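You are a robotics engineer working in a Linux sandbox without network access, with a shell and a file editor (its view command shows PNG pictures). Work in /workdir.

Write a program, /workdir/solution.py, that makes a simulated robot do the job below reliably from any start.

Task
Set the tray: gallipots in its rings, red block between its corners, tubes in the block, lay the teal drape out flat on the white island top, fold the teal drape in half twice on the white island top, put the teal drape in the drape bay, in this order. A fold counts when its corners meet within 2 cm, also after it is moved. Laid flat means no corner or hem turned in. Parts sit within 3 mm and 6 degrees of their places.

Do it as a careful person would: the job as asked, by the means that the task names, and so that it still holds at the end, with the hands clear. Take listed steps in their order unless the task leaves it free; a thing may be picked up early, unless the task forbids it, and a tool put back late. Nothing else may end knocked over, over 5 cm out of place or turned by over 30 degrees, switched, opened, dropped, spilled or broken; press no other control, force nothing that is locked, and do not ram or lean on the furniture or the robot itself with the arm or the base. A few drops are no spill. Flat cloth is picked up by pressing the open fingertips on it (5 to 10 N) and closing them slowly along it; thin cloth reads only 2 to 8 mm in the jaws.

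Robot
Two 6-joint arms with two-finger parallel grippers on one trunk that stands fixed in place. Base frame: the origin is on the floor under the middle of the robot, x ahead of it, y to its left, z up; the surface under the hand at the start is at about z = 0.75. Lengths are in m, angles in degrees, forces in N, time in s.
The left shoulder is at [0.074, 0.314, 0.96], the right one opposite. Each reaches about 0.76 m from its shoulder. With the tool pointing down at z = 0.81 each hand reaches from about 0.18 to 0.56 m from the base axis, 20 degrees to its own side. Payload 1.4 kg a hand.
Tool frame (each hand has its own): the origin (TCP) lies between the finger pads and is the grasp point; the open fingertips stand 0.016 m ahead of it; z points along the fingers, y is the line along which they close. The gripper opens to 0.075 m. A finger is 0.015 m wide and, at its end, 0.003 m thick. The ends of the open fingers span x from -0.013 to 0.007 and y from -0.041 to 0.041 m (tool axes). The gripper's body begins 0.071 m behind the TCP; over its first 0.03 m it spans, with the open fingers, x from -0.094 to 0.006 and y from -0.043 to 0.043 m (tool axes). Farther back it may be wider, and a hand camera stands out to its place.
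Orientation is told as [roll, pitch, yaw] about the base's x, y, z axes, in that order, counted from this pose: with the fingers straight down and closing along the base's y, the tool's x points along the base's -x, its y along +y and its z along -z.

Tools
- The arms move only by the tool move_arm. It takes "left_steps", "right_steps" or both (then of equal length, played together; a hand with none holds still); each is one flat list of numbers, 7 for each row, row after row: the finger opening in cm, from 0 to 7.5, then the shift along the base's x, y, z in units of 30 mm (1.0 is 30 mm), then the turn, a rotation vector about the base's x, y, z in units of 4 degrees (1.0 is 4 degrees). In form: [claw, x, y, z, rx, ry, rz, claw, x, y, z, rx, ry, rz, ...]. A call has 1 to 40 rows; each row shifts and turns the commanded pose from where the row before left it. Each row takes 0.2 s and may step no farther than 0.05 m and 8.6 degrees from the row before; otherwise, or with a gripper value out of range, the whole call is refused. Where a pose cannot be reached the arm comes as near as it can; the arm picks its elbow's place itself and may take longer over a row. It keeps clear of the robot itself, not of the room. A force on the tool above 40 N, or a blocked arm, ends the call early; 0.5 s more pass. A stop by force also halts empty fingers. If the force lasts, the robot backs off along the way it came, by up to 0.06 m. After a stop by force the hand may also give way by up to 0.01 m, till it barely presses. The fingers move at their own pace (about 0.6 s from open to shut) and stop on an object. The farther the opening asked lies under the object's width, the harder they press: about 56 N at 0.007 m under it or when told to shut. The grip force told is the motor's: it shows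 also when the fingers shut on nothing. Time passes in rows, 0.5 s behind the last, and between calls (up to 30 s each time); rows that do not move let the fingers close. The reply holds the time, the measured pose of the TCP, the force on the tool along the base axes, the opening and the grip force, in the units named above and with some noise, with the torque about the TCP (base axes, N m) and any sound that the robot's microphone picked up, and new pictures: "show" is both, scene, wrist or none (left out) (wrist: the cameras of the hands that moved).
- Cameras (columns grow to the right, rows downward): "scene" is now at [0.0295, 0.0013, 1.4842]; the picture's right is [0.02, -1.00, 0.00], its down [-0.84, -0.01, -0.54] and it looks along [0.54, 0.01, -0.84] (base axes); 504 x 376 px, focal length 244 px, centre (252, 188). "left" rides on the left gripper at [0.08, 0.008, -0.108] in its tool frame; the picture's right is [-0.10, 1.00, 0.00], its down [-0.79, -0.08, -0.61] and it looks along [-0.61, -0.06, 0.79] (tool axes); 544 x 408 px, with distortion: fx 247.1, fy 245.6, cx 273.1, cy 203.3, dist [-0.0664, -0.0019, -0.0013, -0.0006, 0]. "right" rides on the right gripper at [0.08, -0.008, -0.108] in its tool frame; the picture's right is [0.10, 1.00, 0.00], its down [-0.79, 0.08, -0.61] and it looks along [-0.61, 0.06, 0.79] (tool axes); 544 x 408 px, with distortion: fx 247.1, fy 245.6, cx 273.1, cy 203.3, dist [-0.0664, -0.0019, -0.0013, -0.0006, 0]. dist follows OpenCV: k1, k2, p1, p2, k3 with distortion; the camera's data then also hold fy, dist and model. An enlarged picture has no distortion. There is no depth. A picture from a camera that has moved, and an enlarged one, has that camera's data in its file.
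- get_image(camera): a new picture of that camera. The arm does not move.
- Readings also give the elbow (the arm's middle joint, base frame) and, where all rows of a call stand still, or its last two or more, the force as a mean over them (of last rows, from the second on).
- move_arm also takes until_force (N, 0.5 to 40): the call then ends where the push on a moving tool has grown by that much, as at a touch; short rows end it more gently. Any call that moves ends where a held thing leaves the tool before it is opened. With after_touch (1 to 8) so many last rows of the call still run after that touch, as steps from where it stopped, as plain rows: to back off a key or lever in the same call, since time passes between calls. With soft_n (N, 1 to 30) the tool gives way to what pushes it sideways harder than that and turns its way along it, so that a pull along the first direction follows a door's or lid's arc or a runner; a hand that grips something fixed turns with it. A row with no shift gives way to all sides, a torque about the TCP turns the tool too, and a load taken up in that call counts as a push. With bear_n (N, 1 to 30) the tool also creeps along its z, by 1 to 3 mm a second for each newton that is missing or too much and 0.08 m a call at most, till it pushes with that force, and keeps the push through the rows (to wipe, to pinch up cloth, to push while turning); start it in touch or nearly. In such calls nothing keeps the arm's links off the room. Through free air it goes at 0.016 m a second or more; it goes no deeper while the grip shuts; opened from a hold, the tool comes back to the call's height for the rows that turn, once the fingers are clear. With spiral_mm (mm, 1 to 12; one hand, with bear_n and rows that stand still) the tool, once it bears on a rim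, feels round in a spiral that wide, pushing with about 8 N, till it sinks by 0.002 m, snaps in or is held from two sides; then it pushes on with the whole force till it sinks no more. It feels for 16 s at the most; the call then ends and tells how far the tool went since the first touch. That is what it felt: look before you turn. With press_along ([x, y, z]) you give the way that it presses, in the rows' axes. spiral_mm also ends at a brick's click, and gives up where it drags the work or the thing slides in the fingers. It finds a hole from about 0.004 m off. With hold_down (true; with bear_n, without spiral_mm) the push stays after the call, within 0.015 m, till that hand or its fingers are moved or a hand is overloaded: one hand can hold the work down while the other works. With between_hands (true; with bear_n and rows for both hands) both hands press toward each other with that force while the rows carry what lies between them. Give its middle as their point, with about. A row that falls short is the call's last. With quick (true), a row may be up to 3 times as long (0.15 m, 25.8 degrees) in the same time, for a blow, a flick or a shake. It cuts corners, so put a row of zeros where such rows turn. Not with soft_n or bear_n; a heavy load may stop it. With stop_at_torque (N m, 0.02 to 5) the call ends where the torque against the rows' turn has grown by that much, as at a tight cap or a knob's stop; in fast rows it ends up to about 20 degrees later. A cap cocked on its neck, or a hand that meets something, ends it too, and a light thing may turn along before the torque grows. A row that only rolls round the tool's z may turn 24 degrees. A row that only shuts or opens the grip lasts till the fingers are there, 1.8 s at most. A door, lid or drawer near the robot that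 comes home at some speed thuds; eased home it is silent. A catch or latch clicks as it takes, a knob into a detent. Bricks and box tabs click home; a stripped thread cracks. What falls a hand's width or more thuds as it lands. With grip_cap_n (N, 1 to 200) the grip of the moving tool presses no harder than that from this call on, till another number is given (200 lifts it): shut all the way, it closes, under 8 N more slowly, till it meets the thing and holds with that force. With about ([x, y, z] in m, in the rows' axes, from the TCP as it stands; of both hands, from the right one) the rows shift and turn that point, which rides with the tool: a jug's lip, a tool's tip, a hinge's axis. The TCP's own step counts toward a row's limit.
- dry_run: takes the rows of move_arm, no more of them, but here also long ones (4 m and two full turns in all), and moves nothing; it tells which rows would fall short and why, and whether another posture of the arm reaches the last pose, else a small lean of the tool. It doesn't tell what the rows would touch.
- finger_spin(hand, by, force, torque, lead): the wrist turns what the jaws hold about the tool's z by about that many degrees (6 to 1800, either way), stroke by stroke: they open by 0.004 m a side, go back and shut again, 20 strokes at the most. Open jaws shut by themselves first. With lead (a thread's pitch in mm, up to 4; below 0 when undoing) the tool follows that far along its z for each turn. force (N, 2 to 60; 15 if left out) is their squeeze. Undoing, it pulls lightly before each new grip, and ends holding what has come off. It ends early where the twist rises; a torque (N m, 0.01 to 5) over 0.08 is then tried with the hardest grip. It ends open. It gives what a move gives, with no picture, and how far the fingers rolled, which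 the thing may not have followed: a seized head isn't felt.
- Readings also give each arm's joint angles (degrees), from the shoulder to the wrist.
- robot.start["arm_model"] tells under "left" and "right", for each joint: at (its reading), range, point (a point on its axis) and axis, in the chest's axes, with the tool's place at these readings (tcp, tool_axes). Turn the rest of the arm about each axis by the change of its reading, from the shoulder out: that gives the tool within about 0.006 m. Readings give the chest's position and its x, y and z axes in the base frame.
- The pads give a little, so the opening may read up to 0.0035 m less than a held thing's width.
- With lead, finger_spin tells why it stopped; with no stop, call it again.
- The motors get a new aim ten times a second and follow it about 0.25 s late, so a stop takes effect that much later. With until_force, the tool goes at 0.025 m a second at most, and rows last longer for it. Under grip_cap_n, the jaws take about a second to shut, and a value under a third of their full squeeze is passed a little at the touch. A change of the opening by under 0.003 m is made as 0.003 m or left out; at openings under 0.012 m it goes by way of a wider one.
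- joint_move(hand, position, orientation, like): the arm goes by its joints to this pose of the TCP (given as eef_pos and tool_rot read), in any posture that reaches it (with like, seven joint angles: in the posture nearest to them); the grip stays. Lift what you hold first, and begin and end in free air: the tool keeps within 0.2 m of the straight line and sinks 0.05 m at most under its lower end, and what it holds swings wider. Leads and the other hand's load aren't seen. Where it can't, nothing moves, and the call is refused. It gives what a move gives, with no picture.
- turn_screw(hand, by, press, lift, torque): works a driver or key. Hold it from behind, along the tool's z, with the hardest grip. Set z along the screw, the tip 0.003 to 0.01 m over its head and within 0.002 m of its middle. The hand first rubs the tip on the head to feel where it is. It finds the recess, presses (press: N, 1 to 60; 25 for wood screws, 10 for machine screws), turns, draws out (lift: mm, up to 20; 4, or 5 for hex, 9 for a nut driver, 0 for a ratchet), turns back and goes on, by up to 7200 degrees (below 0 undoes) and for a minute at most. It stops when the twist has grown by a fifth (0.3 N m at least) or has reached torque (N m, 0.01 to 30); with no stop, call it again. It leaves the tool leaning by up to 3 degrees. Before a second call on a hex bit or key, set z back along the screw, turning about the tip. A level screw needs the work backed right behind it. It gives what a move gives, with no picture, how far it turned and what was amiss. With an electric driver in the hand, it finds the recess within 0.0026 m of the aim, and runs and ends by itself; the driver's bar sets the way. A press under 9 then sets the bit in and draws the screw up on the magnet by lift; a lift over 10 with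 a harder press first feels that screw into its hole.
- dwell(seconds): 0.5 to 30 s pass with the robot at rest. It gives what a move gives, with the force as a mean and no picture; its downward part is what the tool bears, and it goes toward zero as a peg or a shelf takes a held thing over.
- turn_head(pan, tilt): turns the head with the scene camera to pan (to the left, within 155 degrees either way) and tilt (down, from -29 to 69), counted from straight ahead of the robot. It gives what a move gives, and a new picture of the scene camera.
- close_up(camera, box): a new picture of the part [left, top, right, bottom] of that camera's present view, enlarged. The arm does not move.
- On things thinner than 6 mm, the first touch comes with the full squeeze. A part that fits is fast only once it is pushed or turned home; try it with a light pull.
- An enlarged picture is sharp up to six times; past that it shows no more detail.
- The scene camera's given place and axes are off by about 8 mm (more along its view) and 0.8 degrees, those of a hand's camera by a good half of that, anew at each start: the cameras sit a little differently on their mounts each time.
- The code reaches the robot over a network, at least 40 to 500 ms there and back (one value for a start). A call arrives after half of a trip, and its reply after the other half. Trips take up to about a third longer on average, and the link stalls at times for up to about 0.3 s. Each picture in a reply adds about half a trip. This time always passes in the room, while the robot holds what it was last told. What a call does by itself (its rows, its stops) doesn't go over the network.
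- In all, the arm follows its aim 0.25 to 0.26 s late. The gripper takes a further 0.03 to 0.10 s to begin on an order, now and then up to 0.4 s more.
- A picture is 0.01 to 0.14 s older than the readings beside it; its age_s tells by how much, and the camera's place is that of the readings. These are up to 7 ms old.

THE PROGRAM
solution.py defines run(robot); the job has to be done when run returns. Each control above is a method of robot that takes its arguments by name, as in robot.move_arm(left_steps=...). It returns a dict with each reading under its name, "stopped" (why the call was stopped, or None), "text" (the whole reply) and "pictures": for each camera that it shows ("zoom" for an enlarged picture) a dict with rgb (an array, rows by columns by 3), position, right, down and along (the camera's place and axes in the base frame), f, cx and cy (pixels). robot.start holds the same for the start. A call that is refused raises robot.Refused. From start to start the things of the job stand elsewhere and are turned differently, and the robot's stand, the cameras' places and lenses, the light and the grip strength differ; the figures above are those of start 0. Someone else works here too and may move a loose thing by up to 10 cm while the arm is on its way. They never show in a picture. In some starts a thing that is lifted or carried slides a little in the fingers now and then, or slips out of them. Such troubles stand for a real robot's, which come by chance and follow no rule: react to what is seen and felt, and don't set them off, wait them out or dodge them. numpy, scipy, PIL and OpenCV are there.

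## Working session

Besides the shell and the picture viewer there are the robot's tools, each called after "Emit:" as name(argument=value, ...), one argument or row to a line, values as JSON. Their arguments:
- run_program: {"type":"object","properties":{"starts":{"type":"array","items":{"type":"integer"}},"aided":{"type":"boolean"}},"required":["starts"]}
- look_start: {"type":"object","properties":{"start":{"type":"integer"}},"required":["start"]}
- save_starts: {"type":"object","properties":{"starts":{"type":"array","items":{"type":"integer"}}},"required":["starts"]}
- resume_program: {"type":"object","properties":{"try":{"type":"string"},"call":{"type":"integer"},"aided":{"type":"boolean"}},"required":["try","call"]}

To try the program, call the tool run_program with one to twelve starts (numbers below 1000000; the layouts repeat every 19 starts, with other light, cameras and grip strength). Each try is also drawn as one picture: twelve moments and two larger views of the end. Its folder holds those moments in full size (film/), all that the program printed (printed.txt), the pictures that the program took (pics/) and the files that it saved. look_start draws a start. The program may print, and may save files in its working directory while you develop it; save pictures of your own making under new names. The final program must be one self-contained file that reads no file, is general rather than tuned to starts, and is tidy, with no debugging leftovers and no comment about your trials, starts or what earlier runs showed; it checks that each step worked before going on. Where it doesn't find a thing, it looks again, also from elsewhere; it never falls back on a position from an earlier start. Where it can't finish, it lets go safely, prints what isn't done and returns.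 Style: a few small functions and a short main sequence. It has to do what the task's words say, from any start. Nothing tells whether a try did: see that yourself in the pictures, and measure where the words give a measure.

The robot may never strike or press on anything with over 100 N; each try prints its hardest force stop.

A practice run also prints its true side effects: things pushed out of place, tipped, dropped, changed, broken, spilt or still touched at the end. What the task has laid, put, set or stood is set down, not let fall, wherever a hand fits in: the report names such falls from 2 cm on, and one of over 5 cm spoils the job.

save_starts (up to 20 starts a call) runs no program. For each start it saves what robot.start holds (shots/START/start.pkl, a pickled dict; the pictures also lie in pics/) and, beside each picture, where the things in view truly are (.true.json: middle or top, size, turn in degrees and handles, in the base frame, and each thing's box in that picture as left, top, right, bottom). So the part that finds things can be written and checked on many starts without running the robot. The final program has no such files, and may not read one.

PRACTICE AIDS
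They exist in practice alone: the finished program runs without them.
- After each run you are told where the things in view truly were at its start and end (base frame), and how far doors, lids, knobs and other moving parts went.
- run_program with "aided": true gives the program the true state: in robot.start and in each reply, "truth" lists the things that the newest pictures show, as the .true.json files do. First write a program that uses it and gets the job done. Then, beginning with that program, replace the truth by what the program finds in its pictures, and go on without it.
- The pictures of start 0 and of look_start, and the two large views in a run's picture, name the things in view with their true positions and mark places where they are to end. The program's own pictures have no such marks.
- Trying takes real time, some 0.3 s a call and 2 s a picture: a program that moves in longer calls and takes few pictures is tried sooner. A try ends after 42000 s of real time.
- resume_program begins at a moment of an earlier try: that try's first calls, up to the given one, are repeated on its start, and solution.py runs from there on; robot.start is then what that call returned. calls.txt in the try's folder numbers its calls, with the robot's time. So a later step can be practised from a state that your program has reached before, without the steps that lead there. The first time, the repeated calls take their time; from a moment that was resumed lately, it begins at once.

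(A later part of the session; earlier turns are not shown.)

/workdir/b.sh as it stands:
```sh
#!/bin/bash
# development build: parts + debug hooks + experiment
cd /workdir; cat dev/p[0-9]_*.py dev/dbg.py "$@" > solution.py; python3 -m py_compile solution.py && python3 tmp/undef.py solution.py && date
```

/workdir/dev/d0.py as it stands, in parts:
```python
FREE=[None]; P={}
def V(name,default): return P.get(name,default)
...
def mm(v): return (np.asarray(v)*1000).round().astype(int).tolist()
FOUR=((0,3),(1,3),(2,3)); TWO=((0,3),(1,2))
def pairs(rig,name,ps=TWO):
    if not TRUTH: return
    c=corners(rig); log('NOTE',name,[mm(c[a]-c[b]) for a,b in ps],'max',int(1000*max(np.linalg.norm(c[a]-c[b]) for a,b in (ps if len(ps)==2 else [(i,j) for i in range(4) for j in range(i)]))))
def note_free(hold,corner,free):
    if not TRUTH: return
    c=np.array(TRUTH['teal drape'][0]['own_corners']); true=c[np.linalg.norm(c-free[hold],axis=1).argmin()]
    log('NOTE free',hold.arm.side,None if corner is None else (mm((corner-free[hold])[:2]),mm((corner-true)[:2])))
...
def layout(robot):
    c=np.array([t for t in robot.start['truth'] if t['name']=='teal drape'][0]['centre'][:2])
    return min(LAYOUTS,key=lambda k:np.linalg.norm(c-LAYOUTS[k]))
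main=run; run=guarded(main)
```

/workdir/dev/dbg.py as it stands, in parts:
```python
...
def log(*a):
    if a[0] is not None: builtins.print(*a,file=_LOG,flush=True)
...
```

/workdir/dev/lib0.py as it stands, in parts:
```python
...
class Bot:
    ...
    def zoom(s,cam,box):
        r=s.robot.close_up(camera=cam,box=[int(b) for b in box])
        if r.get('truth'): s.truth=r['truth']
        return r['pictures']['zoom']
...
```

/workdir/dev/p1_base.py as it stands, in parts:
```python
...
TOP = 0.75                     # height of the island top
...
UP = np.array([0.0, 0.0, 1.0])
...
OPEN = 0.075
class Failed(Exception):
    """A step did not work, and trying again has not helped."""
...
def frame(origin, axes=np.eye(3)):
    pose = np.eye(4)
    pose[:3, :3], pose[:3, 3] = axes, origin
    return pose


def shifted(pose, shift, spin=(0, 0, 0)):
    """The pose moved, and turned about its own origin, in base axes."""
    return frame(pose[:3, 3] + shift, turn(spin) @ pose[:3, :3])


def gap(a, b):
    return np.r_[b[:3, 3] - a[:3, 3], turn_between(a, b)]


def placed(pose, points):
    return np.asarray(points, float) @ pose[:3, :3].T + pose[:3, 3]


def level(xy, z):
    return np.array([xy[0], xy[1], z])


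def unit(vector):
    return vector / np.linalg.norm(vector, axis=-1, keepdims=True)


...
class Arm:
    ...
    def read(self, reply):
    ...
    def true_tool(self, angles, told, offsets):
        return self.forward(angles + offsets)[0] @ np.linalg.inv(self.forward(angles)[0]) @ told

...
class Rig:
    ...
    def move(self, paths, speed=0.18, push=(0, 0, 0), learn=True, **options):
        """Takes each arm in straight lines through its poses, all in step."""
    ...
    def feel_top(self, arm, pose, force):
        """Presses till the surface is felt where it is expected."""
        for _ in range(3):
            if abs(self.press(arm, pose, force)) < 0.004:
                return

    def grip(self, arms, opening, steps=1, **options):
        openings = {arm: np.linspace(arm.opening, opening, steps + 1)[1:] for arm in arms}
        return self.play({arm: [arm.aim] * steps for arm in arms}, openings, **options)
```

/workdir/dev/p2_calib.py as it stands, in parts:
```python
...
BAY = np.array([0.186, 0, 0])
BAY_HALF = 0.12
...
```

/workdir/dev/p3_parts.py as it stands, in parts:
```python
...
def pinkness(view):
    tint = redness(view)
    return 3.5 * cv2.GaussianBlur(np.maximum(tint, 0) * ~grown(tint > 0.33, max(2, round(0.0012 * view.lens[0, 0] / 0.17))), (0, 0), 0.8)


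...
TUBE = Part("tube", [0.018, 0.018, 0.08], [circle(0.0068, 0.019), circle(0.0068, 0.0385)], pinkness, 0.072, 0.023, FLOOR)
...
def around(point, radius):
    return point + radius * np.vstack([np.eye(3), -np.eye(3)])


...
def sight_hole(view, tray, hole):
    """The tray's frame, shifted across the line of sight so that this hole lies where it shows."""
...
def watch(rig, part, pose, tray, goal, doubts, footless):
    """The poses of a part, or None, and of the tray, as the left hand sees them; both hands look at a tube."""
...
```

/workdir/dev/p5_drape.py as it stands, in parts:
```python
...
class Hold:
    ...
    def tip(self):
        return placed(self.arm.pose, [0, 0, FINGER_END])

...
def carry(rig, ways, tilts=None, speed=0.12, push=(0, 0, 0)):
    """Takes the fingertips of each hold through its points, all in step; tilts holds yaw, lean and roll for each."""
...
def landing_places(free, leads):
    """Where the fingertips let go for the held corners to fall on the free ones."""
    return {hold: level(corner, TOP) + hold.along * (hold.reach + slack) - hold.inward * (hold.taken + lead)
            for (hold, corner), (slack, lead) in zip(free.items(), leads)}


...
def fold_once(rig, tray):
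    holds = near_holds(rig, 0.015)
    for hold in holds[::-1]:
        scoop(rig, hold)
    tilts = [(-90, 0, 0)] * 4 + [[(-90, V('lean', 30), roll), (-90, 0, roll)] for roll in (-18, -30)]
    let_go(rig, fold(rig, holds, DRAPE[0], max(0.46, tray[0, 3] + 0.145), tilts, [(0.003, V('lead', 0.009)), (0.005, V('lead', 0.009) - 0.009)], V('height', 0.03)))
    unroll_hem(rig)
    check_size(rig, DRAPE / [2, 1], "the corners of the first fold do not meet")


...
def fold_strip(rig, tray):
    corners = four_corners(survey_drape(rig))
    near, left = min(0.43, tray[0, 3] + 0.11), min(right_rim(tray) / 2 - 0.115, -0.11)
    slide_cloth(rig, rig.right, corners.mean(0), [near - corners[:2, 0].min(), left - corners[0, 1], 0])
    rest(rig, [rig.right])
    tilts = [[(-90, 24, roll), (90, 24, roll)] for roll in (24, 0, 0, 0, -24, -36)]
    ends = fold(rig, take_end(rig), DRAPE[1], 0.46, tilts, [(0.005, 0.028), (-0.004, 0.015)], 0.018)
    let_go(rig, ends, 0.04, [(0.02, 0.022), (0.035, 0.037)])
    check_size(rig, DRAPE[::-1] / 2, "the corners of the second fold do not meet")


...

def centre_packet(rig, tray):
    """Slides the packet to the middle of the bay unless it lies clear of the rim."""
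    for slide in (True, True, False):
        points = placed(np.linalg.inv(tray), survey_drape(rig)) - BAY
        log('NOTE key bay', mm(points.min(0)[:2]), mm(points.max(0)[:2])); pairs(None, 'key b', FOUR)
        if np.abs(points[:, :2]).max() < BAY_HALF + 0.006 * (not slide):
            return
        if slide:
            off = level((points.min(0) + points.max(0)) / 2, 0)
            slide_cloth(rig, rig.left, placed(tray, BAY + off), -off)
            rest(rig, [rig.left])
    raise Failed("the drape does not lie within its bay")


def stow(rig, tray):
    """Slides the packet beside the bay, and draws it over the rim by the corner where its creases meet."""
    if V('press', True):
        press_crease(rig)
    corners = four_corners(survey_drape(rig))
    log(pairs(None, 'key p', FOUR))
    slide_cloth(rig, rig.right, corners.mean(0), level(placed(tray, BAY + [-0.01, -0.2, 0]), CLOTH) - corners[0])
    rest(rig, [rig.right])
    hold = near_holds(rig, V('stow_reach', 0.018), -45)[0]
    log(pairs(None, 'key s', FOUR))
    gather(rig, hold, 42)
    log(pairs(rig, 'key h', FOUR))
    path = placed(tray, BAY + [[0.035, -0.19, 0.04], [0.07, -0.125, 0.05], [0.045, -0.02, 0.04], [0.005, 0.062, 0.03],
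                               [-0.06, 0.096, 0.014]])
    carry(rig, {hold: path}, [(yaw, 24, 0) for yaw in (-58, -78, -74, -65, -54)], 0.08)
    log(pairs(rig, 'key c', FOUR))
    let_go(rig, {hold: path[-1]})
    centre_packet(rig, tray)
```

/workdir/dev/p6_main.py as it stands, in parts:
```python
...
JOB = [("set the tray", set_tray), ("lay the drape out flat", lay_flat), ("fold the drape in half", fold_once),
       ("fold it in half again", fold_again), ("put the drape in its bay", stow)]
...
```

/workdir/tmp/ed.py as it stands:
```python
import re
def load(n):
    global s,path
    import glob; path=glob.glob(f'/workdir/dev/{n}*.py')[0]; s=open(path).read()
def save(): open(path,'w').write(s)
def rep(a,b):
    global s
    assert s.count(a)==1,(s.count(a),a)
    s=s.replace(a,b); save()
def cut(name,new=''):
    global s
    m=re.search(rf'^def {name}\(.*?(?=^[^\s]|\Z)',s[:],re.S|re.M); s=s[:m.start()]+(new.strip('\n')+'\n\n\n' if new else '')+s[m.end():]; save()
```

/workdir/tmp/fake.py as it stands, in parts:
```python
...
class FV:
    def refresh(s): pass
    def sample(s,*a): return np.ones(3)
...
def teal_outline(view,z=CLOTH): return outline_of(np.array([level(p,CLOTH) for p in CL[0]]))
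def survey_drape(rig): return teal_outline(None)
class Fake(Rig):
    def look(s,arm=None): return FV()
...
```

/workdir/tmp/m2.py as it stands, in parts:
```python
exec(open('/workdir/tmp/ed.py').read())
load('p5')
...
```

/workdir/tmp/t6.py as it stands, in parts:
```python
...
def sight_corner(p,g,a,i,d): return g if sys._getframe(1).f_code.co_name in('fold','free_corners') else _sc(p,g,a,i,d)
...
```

```bash
cd /workdir && cat dev/p4_drape_sight.py dev/p6_main.py dev/dbg.py dev/d0.py dev/e41.py dev/e40.py
```

```text
# ---------------------------------------------------------------- seeing the drape

CLOTH = TOP + 0.002                # height of the drape's hems
DRAPE = np.array([0.412, 0.353])    # its length and width


def teal_mask(view):
    """The drape's pixels, with those that its sheen makes pale."""
    red, green, blue = colours(view)
    hue, strength = (blue < 1.12 * green) & (blue > red), (green - red - 4) / (green + red + 1)
    _, labels = cv2.connectedComponents((hue & (strength > 0.075)).astype(np.uint8))
    sure = np.bincount(labels[hue & (strength > 0.22)], minlength=labels.max() + 1)
    return (sure > np.maximum(20, 0.02 * np.bincount(labels.ravel())))[labels] & (labels > 0)


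def teal_outline(view, z=CLOTH):
    """Points along the drape's outline, where it shows against something light."""
    mask = teal_mask(view)
    if mask.sum() < 100:
        return np.zeros((0, 3))
    pixels = outline(view, mask, view.rgb[..., 0])
    lightest = cv2.dilate(colours(view)[0], np.ones((17, 17)))[tuple(np.round(pixels).astype(int).T[::-1])]
    return view.on_level(pixels[lightest > 1.3 * np.median(view.rgb[..., 0][mask]) + 15], z)


def flat_points(points):
    return np.asarray(points, np.float32)[:, :2].copy()


def picture_drape(rig):
    """An enlarged picture of the drape from the head, and the drape's outline in it."""
    for view in head_views(rig):
        patches = [view.on_level(pixels_of(blob), CLOTH) for blob in blobs(teal_mask(view), 300)]
        patch = next((patch for patch in patches if np.linalg.norm(patch.mean(0)[:2]) < 0.85), None)
        if patch is not None and view.shows(view.project(patch)).all():
            hull = cv2.convexHull(flat_points(patch))
            close = rig.zoom(np.vstack([patch + [0.03, 0.03, 0], patch - [0.03, 0.03, 0]]))
            points = teal_outline(close)
            points = points[[cv2.pointPolygonTest(hull, point, True) > -0.015 for point in flat_points(points)]]
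            if len(points) > 100:
                return close, points
    raise Failed("the drape was not found")


def survey_drape(rig):
    return picture_drape(rig)[1]


def near_hem(points):
    """The left and right ends of the widest side that faces the robot and is about straight."""
    hull = cv2.approxPolyDP(cv2.convexHull(flat_points(points)), 0.005, True)[:, 0]
    hull = np.c_[hull, np.full(len(hull), CLOTH)]
    sides = [(a, b) for a in hull for b in hull
             if a[1] > b[1] and ((a - hull) @ np.cross(unit(a - b), UP)).max() < 0.022]
    return max(sides, key=lambda side: side[0][1] - side[1][1])


def four_corners(points):
    """The corners of an outline: near left, near right, far right and far left."""
    yaw = wrapped(cv2.minAreaRect(flat_points(points))[2], 90)
    return np.array([points[(points @ toward(yaw + angle)).argmax()] for angle in (135, 225, 315, 45)])


def side_lengths(corners):
    return np.linalg.norm(corners - np.roll(corners, -1, axis=0), axis=1)


def sight_corner(points, guess, along, inward, doubt):
    """The corner of an outline, near the guess, from which its sides run these two ways; or None."""
    near = points[np.linalg.norm((points - guess)[:, :2], axis=1) < doubt + 0.015]
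    if not len(near):
        return None
    tip = corner = near[(near @ (along + inward)).argmin()]
    for way, across in ((along, inward), (inward, along)):
        run, aside = (points - tip) @ way, (points - tip) @ across
        aside = aside[(np.abs(run - 0.02) < 0.011) & (np.abs(aside + 0.4 * run) < run)]
        if len(aside) < 3:
            return None
        corner = corner + across * np.median(aside)
    return corner if apart(corner, guess) < doubt else None


def sight_hem(points, guess, inward):
    """The point of an outline that lies straight in or out from the guess; or None."""
    depth, aside = (points - guess) @ inward, (points - guess) @ np.cross(UP, inward)
    depth = depth[(np.abs(aside) < 0.025) & (np.abs(depth) < 0.03)]
    return guess + inward * np.median(depth) if len(depth) >= 6 else None


def has_size(points, sides, play):
    """Whether an outline is a rectangle with these sides, ahead and across, so that nothing is turned in or out."""
    corners = four_corners(points)
    polygon = flat_points(corners)
    astray = np.percentile([abs(cv2.pointPolygonTest(polygon, point, True)) for point in flat_points(points)], 99)
    log('NOTE size', ((side_lengths(corners) - np.tile(sides[::-1], 2)) * 1000).round(), round(astray * 1000))
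    return max(*np.abs(side_lengths(corners) - np.tile(sides[::-1], 2)), astray) < play


def blunt_corners(points):
    """Tells for each corner whether its tip is turned in."""
    corners = four_corners(points)
    return [np.ptp(points[(points - corner) @ way < 0.006] @ np.cross(UP, way)) > 0.0185
            for corner, way in zip(corners, unit(corners.mean(0) - corners))]


def turned_hem(view, corners):
    """Points where the upper half of the folded drape has an edge well short of the far side."""
    back = unit([1, 1, -1, -1] @ corners)
    grid = np.linspace(corners[3], corners[2], 300)[12:-12] + np.arange(0.025, 0.095, 0.001)[:, None, None] * back
    shade = cv2.blur(np.log(view.sample(colours(view)[1], grid) + 10), (7, 1))
    edges = np.abs(shade[3:] - shade[:-3]) > 0.1
    return grid[3:][edges & (edges.any(0).sum() > 20)]


# ---------------------------------------------------------------- the job

def give_up(rig):
    """Sets down whatever the hands hold, and takes them clear."""
    holding = [arm for arm in rig.arms if arm.opening == 0 and arm.width > EMPTY]
    steps = [lambda: rig.move({arm: [shifted(arm.pose, UP * min(0, TOP + 0.03 - arm.point[2]))] for arm in holding}, speed=0.06),
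             lambda: rig.grip(holding, OPEN)] * bool(holding)
    for step in steps + [lambda: withdraw(rig, rig.right), lambda: withdraw(rig, rig.left)]:
        try:
            step()
        except (Failed, rig.robot.Refused):
            for arm in rig.arms:
                arm.aim = arm.angles


JOB = [("set the tray", set_tray), ("lay the drape out flat", lay_flat), ("fold the drape in half", fold_once),
       ("fold it in half again", fold_again), ("put the drape in its bay", stow)]


def run(robot):
    rig, to_do = Rig(robot), list(JOB)
    try:
        tray = get_bearings(rig)
        while to_do:
            to_do[0][1](rig, tray)
            log(stage(rig, tray, to_do[0][1].__name__))
            del to_do[0]
    except (Failed, robot.Refused) as trouble:
        log(failed())
        give_up(rig)
        print(f"Stopped because {trouble}. Not done: {', '.join(name for name, _ in to_do)}.")

# ---- development only
import builtins, pickle, time, sys
np.set_printoptions(precision=4,suppress=True,linewidth=200)
_LOG=open("log.txt","w")
def log(*a):
    if a[0] is not None: builtins.print(*a,file=_LOG,flush=True)
QUALITY=[]
def quality(spare): QUALITY[:] = np.round(spare).astype(int).tolist()
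TRUTH={}
_call=Rig.call
_N=[0]
_T=[time.process_time()]
def call(self,tool,**kw):
    cpu=time.process_time()-_T[0]
    r=_call(self,tool,**kw); _N[0]+=1; _T[0]=time.process_time()
    if r.get('truth'):
        names={t['name'] for t in r['truth']}
        for n in names: TRUTH[n]=[t for t in r['truth'] if t['name']==n]
    s=f"#{_N[0]} {tool} t={r.get('time')}"+(f" cpu={cpu:.1f}" if cpu>1 else '')
    for a in self.arms:
        if a.side+'_steps' in kw:
            e=''
            if hasattr(a,'goal'): e='err '+str(((a.forward(a.angles)[0]-a.forward(a.goal)[0])[:3,3]*1000).round(1))+str(np.degrees(a.angles-a.goal).round(1))
            s+=f" | {a.side[0]} n={len(kw[a.side+'_steps'])//7} at {a.point} {e} F{a.force} w={a.width} g={r[a.side+'_grasp_force']}"
    s+=' '+str({k:v for k,v in kw.items() if not k.endswith('_steps')} or '')
    extra=[l for l in r['text'].split('\n') if not l.startswith(('time','left_','right_','chest','head','left joints','right joints')) and 'times; it has' not in l]
    log(s,*extra)
    return r
Rig.call=call
_view=Rig.view
VIEWS=[]
def view(self,picture,arm=None):
    v=_view(self,picture,arm); v.n=_N[0]
    pickle.dump(dict(n=_N[0],picture={k:x for k,x in picture.items()},pose=v.pose,side=arm and arm.side,tool=arm.pose if arm else None,width=arm.width if arm else None,arms=[a.pose for a in self.arms],state=[{k:x for k,x in a.__dict__.items()} for a in self.arms],head=self.head_errors,cast=self.casts[arm.side if arm else 'scene'],truth=dict(TRUTH)),open(f'view_{_N[0]:03d}.pkl','wb'))
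    return v
Rig.view=view
def dump(rig,name,**extra):
    pickle.dump(dict(arms=[{k:v for k,v in a.__dict__.items()} for a in rig.arms],head=rig.head_errors,casts=rig.casts,eyes=[(rig.eyes[a][0].pose,rig.eyes[a][0].lens,rig.eyes[a][0].dist,rig.eyes[a][0].size,rig.eyes[a][1]) for a in rig.arms],n=_N[0],**extra),open(name+'.pkl','wb'))
    log('DUMP',name,'at call',_N[0])
def drape_truth(rig):
    t=TRUTH.get('teal drape')
    if t: log('DRAPE',{k:v for k,v in t[0].items() if k not in('name','corners')}); return np.array(t[0]['own_corners'])

def restore(robot):
    import base64
    sts=[pickle.loads(base64.b64decode(x)) for x in STATE]
    st=min(sts,key=lambda st:sum(np.abs(np.radians(robot.start[d['side']+'_joint angles'])[JOINTS]-d['angles']).sum() for d in st['arms'])+abs(st['time']-robot.start['time'])*(0.01 if st['time'] else 0))
    rig=Rig.__new__(Rig); rig.robot=robot; rig.arms=[]
    for d in st['arms']:
        a=Arm.__new__(Arm); a.obstacles=np.zeros((0,4)); a.__dict__.update(d); rig.arms.append(a)
    rig.left,rig.right=rig.arms; rig.head_errors=st['head']; _N[0]=st['n']
    rig.casts=st.get('casts') or {c:np.ones(3) for c in('scene','left','right')}
    rig.eyes={}
    for a,e in zip(rig.arms,st.get('eyes',[None,None])):
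        if e is None: rig.eyes[a]=(rig.look(a),a.pose); continue
        v=View.__new__(View); v.pose,v.lens,v.dist,v.size=e[:4]; rig.eyes[a]=(v,e[4])
    rig.look()
    return rig,st
def corners(rig=None):
    if not TRUTH: return np.zeros((4,3))
    if rig: rig.look()
    t=TRUTH['teal drape'][0]; c=np.array(t['own_corners'])
    log('DRAPE',(c[:,:3]*1000).round().astype(int).tolist(),{k:v for k,v in t.items() if k not in('name','corners','own_corners','box','centre','size')})
    return c
def snap(rig,pts=None):
    c=corners(rig) if pts is None else pts
    m=np.array(TRUTH['teal drape'][0]['centre']); pts=np.vstack([c,m])
    return rig.zoom(np.vstack([pts+[0.06,0.06,0],pts-[0.06,0.06,0]]))

_clear=Rig.clearance
def clearance(self,aims):
    c=_clear(self,aims)
    if c<0.03: log('NOTE key clearance',round(c,3))
    for a,L in aims.items():
        ob=min(ball_gap(a.hull(q+a.offsets),a.obstacles[a.obstacles[:,2]>TOP+0.015]) for q in L)
        if ob<0.004: log('NOTE key obstacle',a.side[0],round(ob,3),_N[0]+1)
    return c
Rig.clearance=clearance
FREE=[None]; P={}
def V(name,default): return P.get(name,default)
NAMES={GALLIPOT:'steel gallipot',BLOCK:'red tube block',TUBE:'flushing tube'}
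def check(part,tray,pose):
    if not TRUTH: return
    O=level(np.array(TRUTH['transfer tray'][0]['centre'])+[-0.1277,-0.0012,0],FLOOR); c=placed(np.linalg.inv(tray)@pose,UP*part.size[2]/2)
    if part is TUBE: O=np.array(TRUTH['red tube block'][0]['centre'])-UP*0.014-CORNERS
    t=min(TRUTH[NAMES[part]],key=lambda t:np.linalg.norm(t['centre']-O-c))
    log('NOTE    true-est',((t['centre']-O-c)*1000).round(1),'tilt',t['tilt'])
def failed():
    import traceback; e=sys.exc_info()[1]; log('NOTE FAILED',repr(e),[(fr.name,fr.lineno) for fr in traceback.extract_tb(e.__traceback__)])
def guarded(f):
    def run(robot):
        try: f(robot)
        except Exception: failed()
    return run
def mm(v): return (np.asarray(v)*1000).round().astype(int).tolist()
FOUR=((0,3),(1,3),(2,3)); TWO=((0,3),(1,2))
def pairs(rig,name,ps=TWO):
    if not TRUTH: return
    c=corners(rig); log('NOTE',name,[mm(c[a]-c[b]) for a,b in ps],'max',int(1000*max(np.linalg.norm(c[a]-c[b]) for a,b in (ps if len(ps)==2 else [(i,j) for i in range(4) for j in range(i)]))))
def note_free(hold,corner,free):
    if not TRUTH: return
    c=np.array(TRUTH['teal drape'][0]['own_corners']); true=c[np.linalg.norm(c-free[hold],axis=1).argmin()]
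    log('NOTE free',hold.arm.side,None if corner is None else (mm((corner-free[hold])[:2]),mm((corner-true)[:2])))
def note_release(rig,ends):
    if TRUTH: corners(rig)
    f=FREE[0]; FREE[0]=None
    log('NOTE release',[(mm(h.tip-(f[h] if f else 0)),'took',mm([h.taken,h.reach]),'z',h.arm.pose[:3,2].round(2).tolist(),'y',h.arm.pose[:3,1].round(2).tolist()) for h in ends])
def peek(rig,arm):
    if TRUTH: log('PEEKW',rig.zoom(placed(arm.pose,[[0,0.06,0.05],[0,-0.06,0.05],[0,0,-0.03]]),arm).n)
def hang(rig):
    if TRUTH:
        c=corners(rig); m=c[:2].mean(0); log('NOTE key hang',mm(c[:2,2]-TOP),'C',mm(c[2]-level(c[1],TOP)),'D',mm(c[3]-level(c[0],TOP))); log('PEEKH',_N[0])
def stage(rig,tray,name):
    ps=dict(lay_flat=((0,1),(3,2)),fold_once=TWO,turned=TWO,fold_again=FOUR,fold_strip=FOUR,stow=FOUR).get(name)
    if ps:
        if name=='stow': survey_drape(rig)
        if name!='turned' and name!='lay_flat': log('PEEK',_N[0])
        pairs(rig if name=='turned' else None,name,ps)
    dump(rig,name,tray=tray)
def set_tubes(rig,tray):
    for arm in rig.arms: arm.obstacles = np.vstack([rim_balls(tray), *(part.balls(tray @ frame(place)) for part, place in PLACES)]) + [0, 0, 0, 0.003]
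def resumed(robot):
    rig,st=restore(robot); return rig,st['tray'],st['name']
def chain(rig,tray,*steps):
    for f in steps: f(rig,tray); stage(rig,tray,f.__name__)
LAYOUTS={0: [0.434, -0.245], 1: [0.413, -0.225], 2: [0.353, -0.274], 3: [0.429, -0.178], 4: [0.443, -0.259], 5: [0.461, -0.187], 6: [0.432, -0.176], 7: [0.428, -0.198], 8: [0.418, -0.247], 9: [0.462, -0.344], 10: [0.485, -0.261], 11: [0.469, -0.171], 12: [0.436, -0.18], 13: [0.36, -0.146], 14: [0.379, -0.332], 15: [0.414, -0.339], 16: [0.407, -0.274], 17: [0.376, -0.252], 18: [0.411, -0.253]}
def layout(robot):
    c=np.array([t for t in robot.start['truth'] if t['name']=='teal drape'][0]['centre'][:2])
    return min(LAYOUTS,key=lambda k:np.linalg.norm(c-LAYOUTS[k]))
main=run; run=guarded(main)
P['play']=0.04
@guarded
def run(robot):
    if layout(robot)%2: P.update(stow_reach=0.014)
    log('NOTE key V',len(P)); main(robot)
JOB[0]=('x',set_tubes); P['play']=0.04
```

```bash
cd /workdir && python3 - <<'PY'
exec(open('tmp/ed.py').read())
load('p3')
cut('sits','''
def stands_in_hole(rig, arm, tray, goal):
    """Whether this hand sees a tube's tint straight over the hole."""
    view = rig.zoom(around(placed(tray @ goal, UP * 0.02), 0.055), arm)
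    axis = placed(sight_hole(view, tray, goal[:3, 3]) @ goal, [np.outer(np.linspace(0.028, 0.036, 5), UP)])
    log('NOTE sits tube', np.median(view.sample(pinkness(view), axis)))
    return np.median(view.sample(pinkness(view), axis)) > 0.18


def sits(rig, arm, part, tray, goal):
    """Lets go of the part, and tells whether it stands in its place; one that leans on the rim is nudged in."""
    hand, top = arm.pose, frame(UP * part.size[2])
    for _ in range(4):
        rig.grip([arm], min(OPEN, part.size[1] + 0.012))
        rig.move({arm: [shifted(hand, UP * 0.035)]}, speed=0.05, learn=False)
        if part is TUBE:
            return all(stands_in_hole(rig, eye, tray, goal) for eye in rig.arms)
        pose, tray = watch(rig, part, tray @ goal, tray, goal, [0.004, 0.004, 0.0002, 0.1, 0.1, 0.1], True)
        off = np.ones(6) if pose is None else gap(tray @ goal @ top, pose @ top)
        log('NOTE sits', (off * ([1000] * 3 + [57.3] * 3)).round(1))
        if np.linalg.norm(off[:2]) < 0.002 and np.linalg.norm(off[3:]) < 0.085:
            return True
        if np.linalg.norm(off[:2]) > 0.008:
            break
        log('NOTE key nudge')
        rig.move({arm: [hand]}, speed=0.05, learn=False)
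        rig.grip([arm], 0)
        rig.move({arm: [shifted(arm.pose, unit(level(off, 0)) * 0.004)]}, speed=0.02, learn=False)
    return False
''')
load('p5')
cut('centre_packet')
rep('''    centre_packet(rig, tray)
''','''    points = placed(np.linalg.inv(tray), survey_drape(rig)) - BAY
    log('NOTE key bay', mm(points.min(0)[:2]), mm(points.max(0)[:2])); pairs(None, 'key b', FOUR)
    if np.abs(points[:, :2]).max() > BAY_HALF + 0.02:
        raise Failed("the drape does not lie within its bay")
''')
rep("V('stow_reach', 0.018)","V('stow_reach', 0.014)")
rep("[(0.003, V('lead', 0.009)), (0.005, V('lead', 0.009) - 0.009)]","V('leads1', [(0.003, 0.015), (0.005, 0.005)])")
rep("[(0.005, 0.028), (-0.004, 0.015)]","V('leads2', [(0.005, 0.028), (-0.004, 0.019)])")
cut('fold','''
def sight_free(view, hold, free, views):
    """Looks for the free corner on which this hold is to land; one that has not been seen yet is taken to move with it."""
    corner = sight_corner(teal_outline(view), free[hold], hold.along, -hold.inward, 0.06)
    log(note_free(hold, corner, free))
    if corner is not None:
        views[hold], shift = view, corner - free[hold]
        for other in set(free) - set(views) | {hold}:
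            free[other] = free[other] + shift


def fold(rig, holds, length, far, tilts, leads, height):
    """Lifts the held corners till the far ones are drawn within reach, and turns them over; returns where to let go."""
    way, near = holds[0].inward, np.mean([hold.corner[0] for hold in holds])
    taken = np.mean([hold.taken for hold in holds])
    ahead, half, high = 0.25 - near - taken, length / 2 - 0.018 - taken, length + 0.325 - taken - far
    rise = np.outer([0, ahead, ahead, ahead + 0.03], way) + np.outer([0.06, half, high, half], UP)
    carry(rig, {hold: hold.start + hold.along * 0.003 + rise for hold in holds}, tilts[:4])
    free, views = {hold: hold.corner + way * (far - near) for hold in holds}, {}

    def close_in(stages, tilts=None, speed=0.08):
        carry(rig, {hold: end + np.array(stages) @ [-way, UP] for hold, end in landing_places(free, leads).items()}, tilts, speed)
    for stage in (None, (0.5, 0.7), (0.27, 0.5)):
        if stage:
            close_in([half * np.array(stage)], speed=0.1)
        for hold in holds[::-1]:
            sight_free(rig.look(hold.arm), hold, free, views)
    if V('feel', length < 0.4):
        close_in([(0.03, height + 0.015), (0.02, height)], tilts[4:])
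        for hold in holds:
            pose = hold.arm.pose
            log('NOTE key felt', hold.arm.side[0], mm(hold.tip[2] - TOP)); before = hold.arm.offsets
            rig.feel_top(hold.arm, shifted(pose, UP * (TOP + 0.006 - hold.tip[2])), 4)
            rig.move({hold.arm: [pose]}, speed=0.05, learn=False)
            log('NOTE key felt', mm((hold.arm.pose - hold.arm.true_tool(hold.arm.angles, hold.arm.told, before))[:3, 3]))
            if hold in views:
                views[hold].refresh()
                sight_free(views[hold], hold, free, views)
            log('NOTE key again', again(rig, hold, free))
        close_in([(0, height)])
    else:
        close_in([(0.02, height + 0.02), (0, height)], tilts[4:])
    log(FREE.__setitem__(0, free))
    return {hold: end + UP * height for hold, end in landing_places(free, leads).items()}
''')
PY
cat >> dev/dbg.py <<'PY'
def again(rig,hold,free):
    v=rig.look(hold.arm); log('PEEKF',v.n)
    c=sight_corner(teal_outline(v), free[hold], hold.along, -hold.inward, 0.03)
    return None if c is None else mm((c-free[hold])[:2])
PY
cat > dev/e43.py <<'PY'
JOB[0]=('x',set_tubes); P['play']=0.04
@guarded
def run(robot):
    if layout(robot)%2: P.update(feel=True)
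    log('NOTE key V',len(P)); main(robot)
PY
./b.sh dev/d0.py dev/e43.py; grep -l "drape slipped" runs/*/log.txt | tail -20; cat tmp/st.py tmp/f4.py
```

```text
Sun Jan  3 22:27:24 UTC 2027
runs/037_start14/log.txt
runs/037_start5/log.txt
runs/042_start14/log.txt
runs/082_start10/log.txt
runs/085_start4/log.txt
runs/087_start10/log.txt
runs/092_start4/log.txt
runs/093_start14/log.txt
import sys,glob,re
for d in sorted(glob.glob(f'/workdir/runs/{sys.argv[1]}*'),key=lambda s:int(s.split('start')[1])):
    T=open(d+'/log.txt').read(); o=[]
    for name,v,m in re.findall(r'NOTE (?:key )?(fold_once|turned|fold_again|fold_strip|p|s|h|c|b) (\[\[.*\]\]) max (\d+)',T):
        v=eval(v); o.append(f"{name[-4:]} "+' '.join(f'{a[0]},{a[1]}' for a in v)+f' ={m}')
    print(d.split('start')[1],'|'.join(o),re.findall(r'key bay (.*)',T))
exec(open('/workdir/tmp/dev.py').read())
import re,ast
R=[]
for r in sys.argv[1:]:
  for d in sorted(glob.glob(f'/workdir/runs/{r}*'),key=lambda s:int(s.split('start')[1])):
    L=open(d+'/log.txt').read().split('\n'); run=d.split('/')[-1]
    e=[i for i,l in enumerate(L) if l.startswith('NOTE fold_again') or l.startswith('NOTE fold_strip')]
    if not e: continue
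    last=lambda n,s:max(k for k in range(n) if L[k].startswith(s))
    i=last(e[0],'NOTE release')
    dr=lambda k:np.array(ast.literal_eval(L[k][6:L[k].index(']]')+2]))
    pre=dr(last(i,'DRAPE')); post=dr(last(e[0],'DRAPE'))
    rel=ast.literal_eval(L[i][13:]); y=np.array(rel[1][6]); w=y[:2]/np.linalg.norm(y[:2])*np.sign(y[0]); M=np.array([[w[0],w[1],0],[-w[1],w[0],0],[0,0,1]])
    f=lambda v:(M@v).round().astype(int)
    tr=last(i,'NOTE key traced r'); k=last(tr,'NOTE trace in'); k0=last(k,'NOTE trace r')
    n0=[int(l.split()[0][1:]) for l in L[k0:k] if 'get_image' in l and 'right' in l][0]; v=lv(run,n0); c0=np.array(v.d['truth']['teal drape'][0]['own_corners'])
    seen=sight_corner(teal_outline(v),c0[2],M[1],M[0],0.06)
    if seen is None: print(run,'none'); continue
    n1=int(L[min(j for j in range(tr,i) if L[j].startswith('PEEKW'))].split()[1]); tip=placed(lv(run,n1).d['tool'],[0,0,0.016]); t1=dr(min(j for j in range(tr,i) if L[j].startswith('DRAPE')))
    print(run.replace('start',''),L[k][-8:-5],'B0',f(1000*(c0[1]-c0[2])),'seen-C',f(1000*(seen-c0[2]))[:2],'tip-seen',f(1000*(tip-seen)),'dB',f(t1[1]-1000*c0[2]),'dC',f(t1[2]-1000*c0[2]),'| preC-D',f(pre[2]-pre[3]),'A',f(pre[0]-pre[3])[1],'post',f(post[2]-post[3])[:2])
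```

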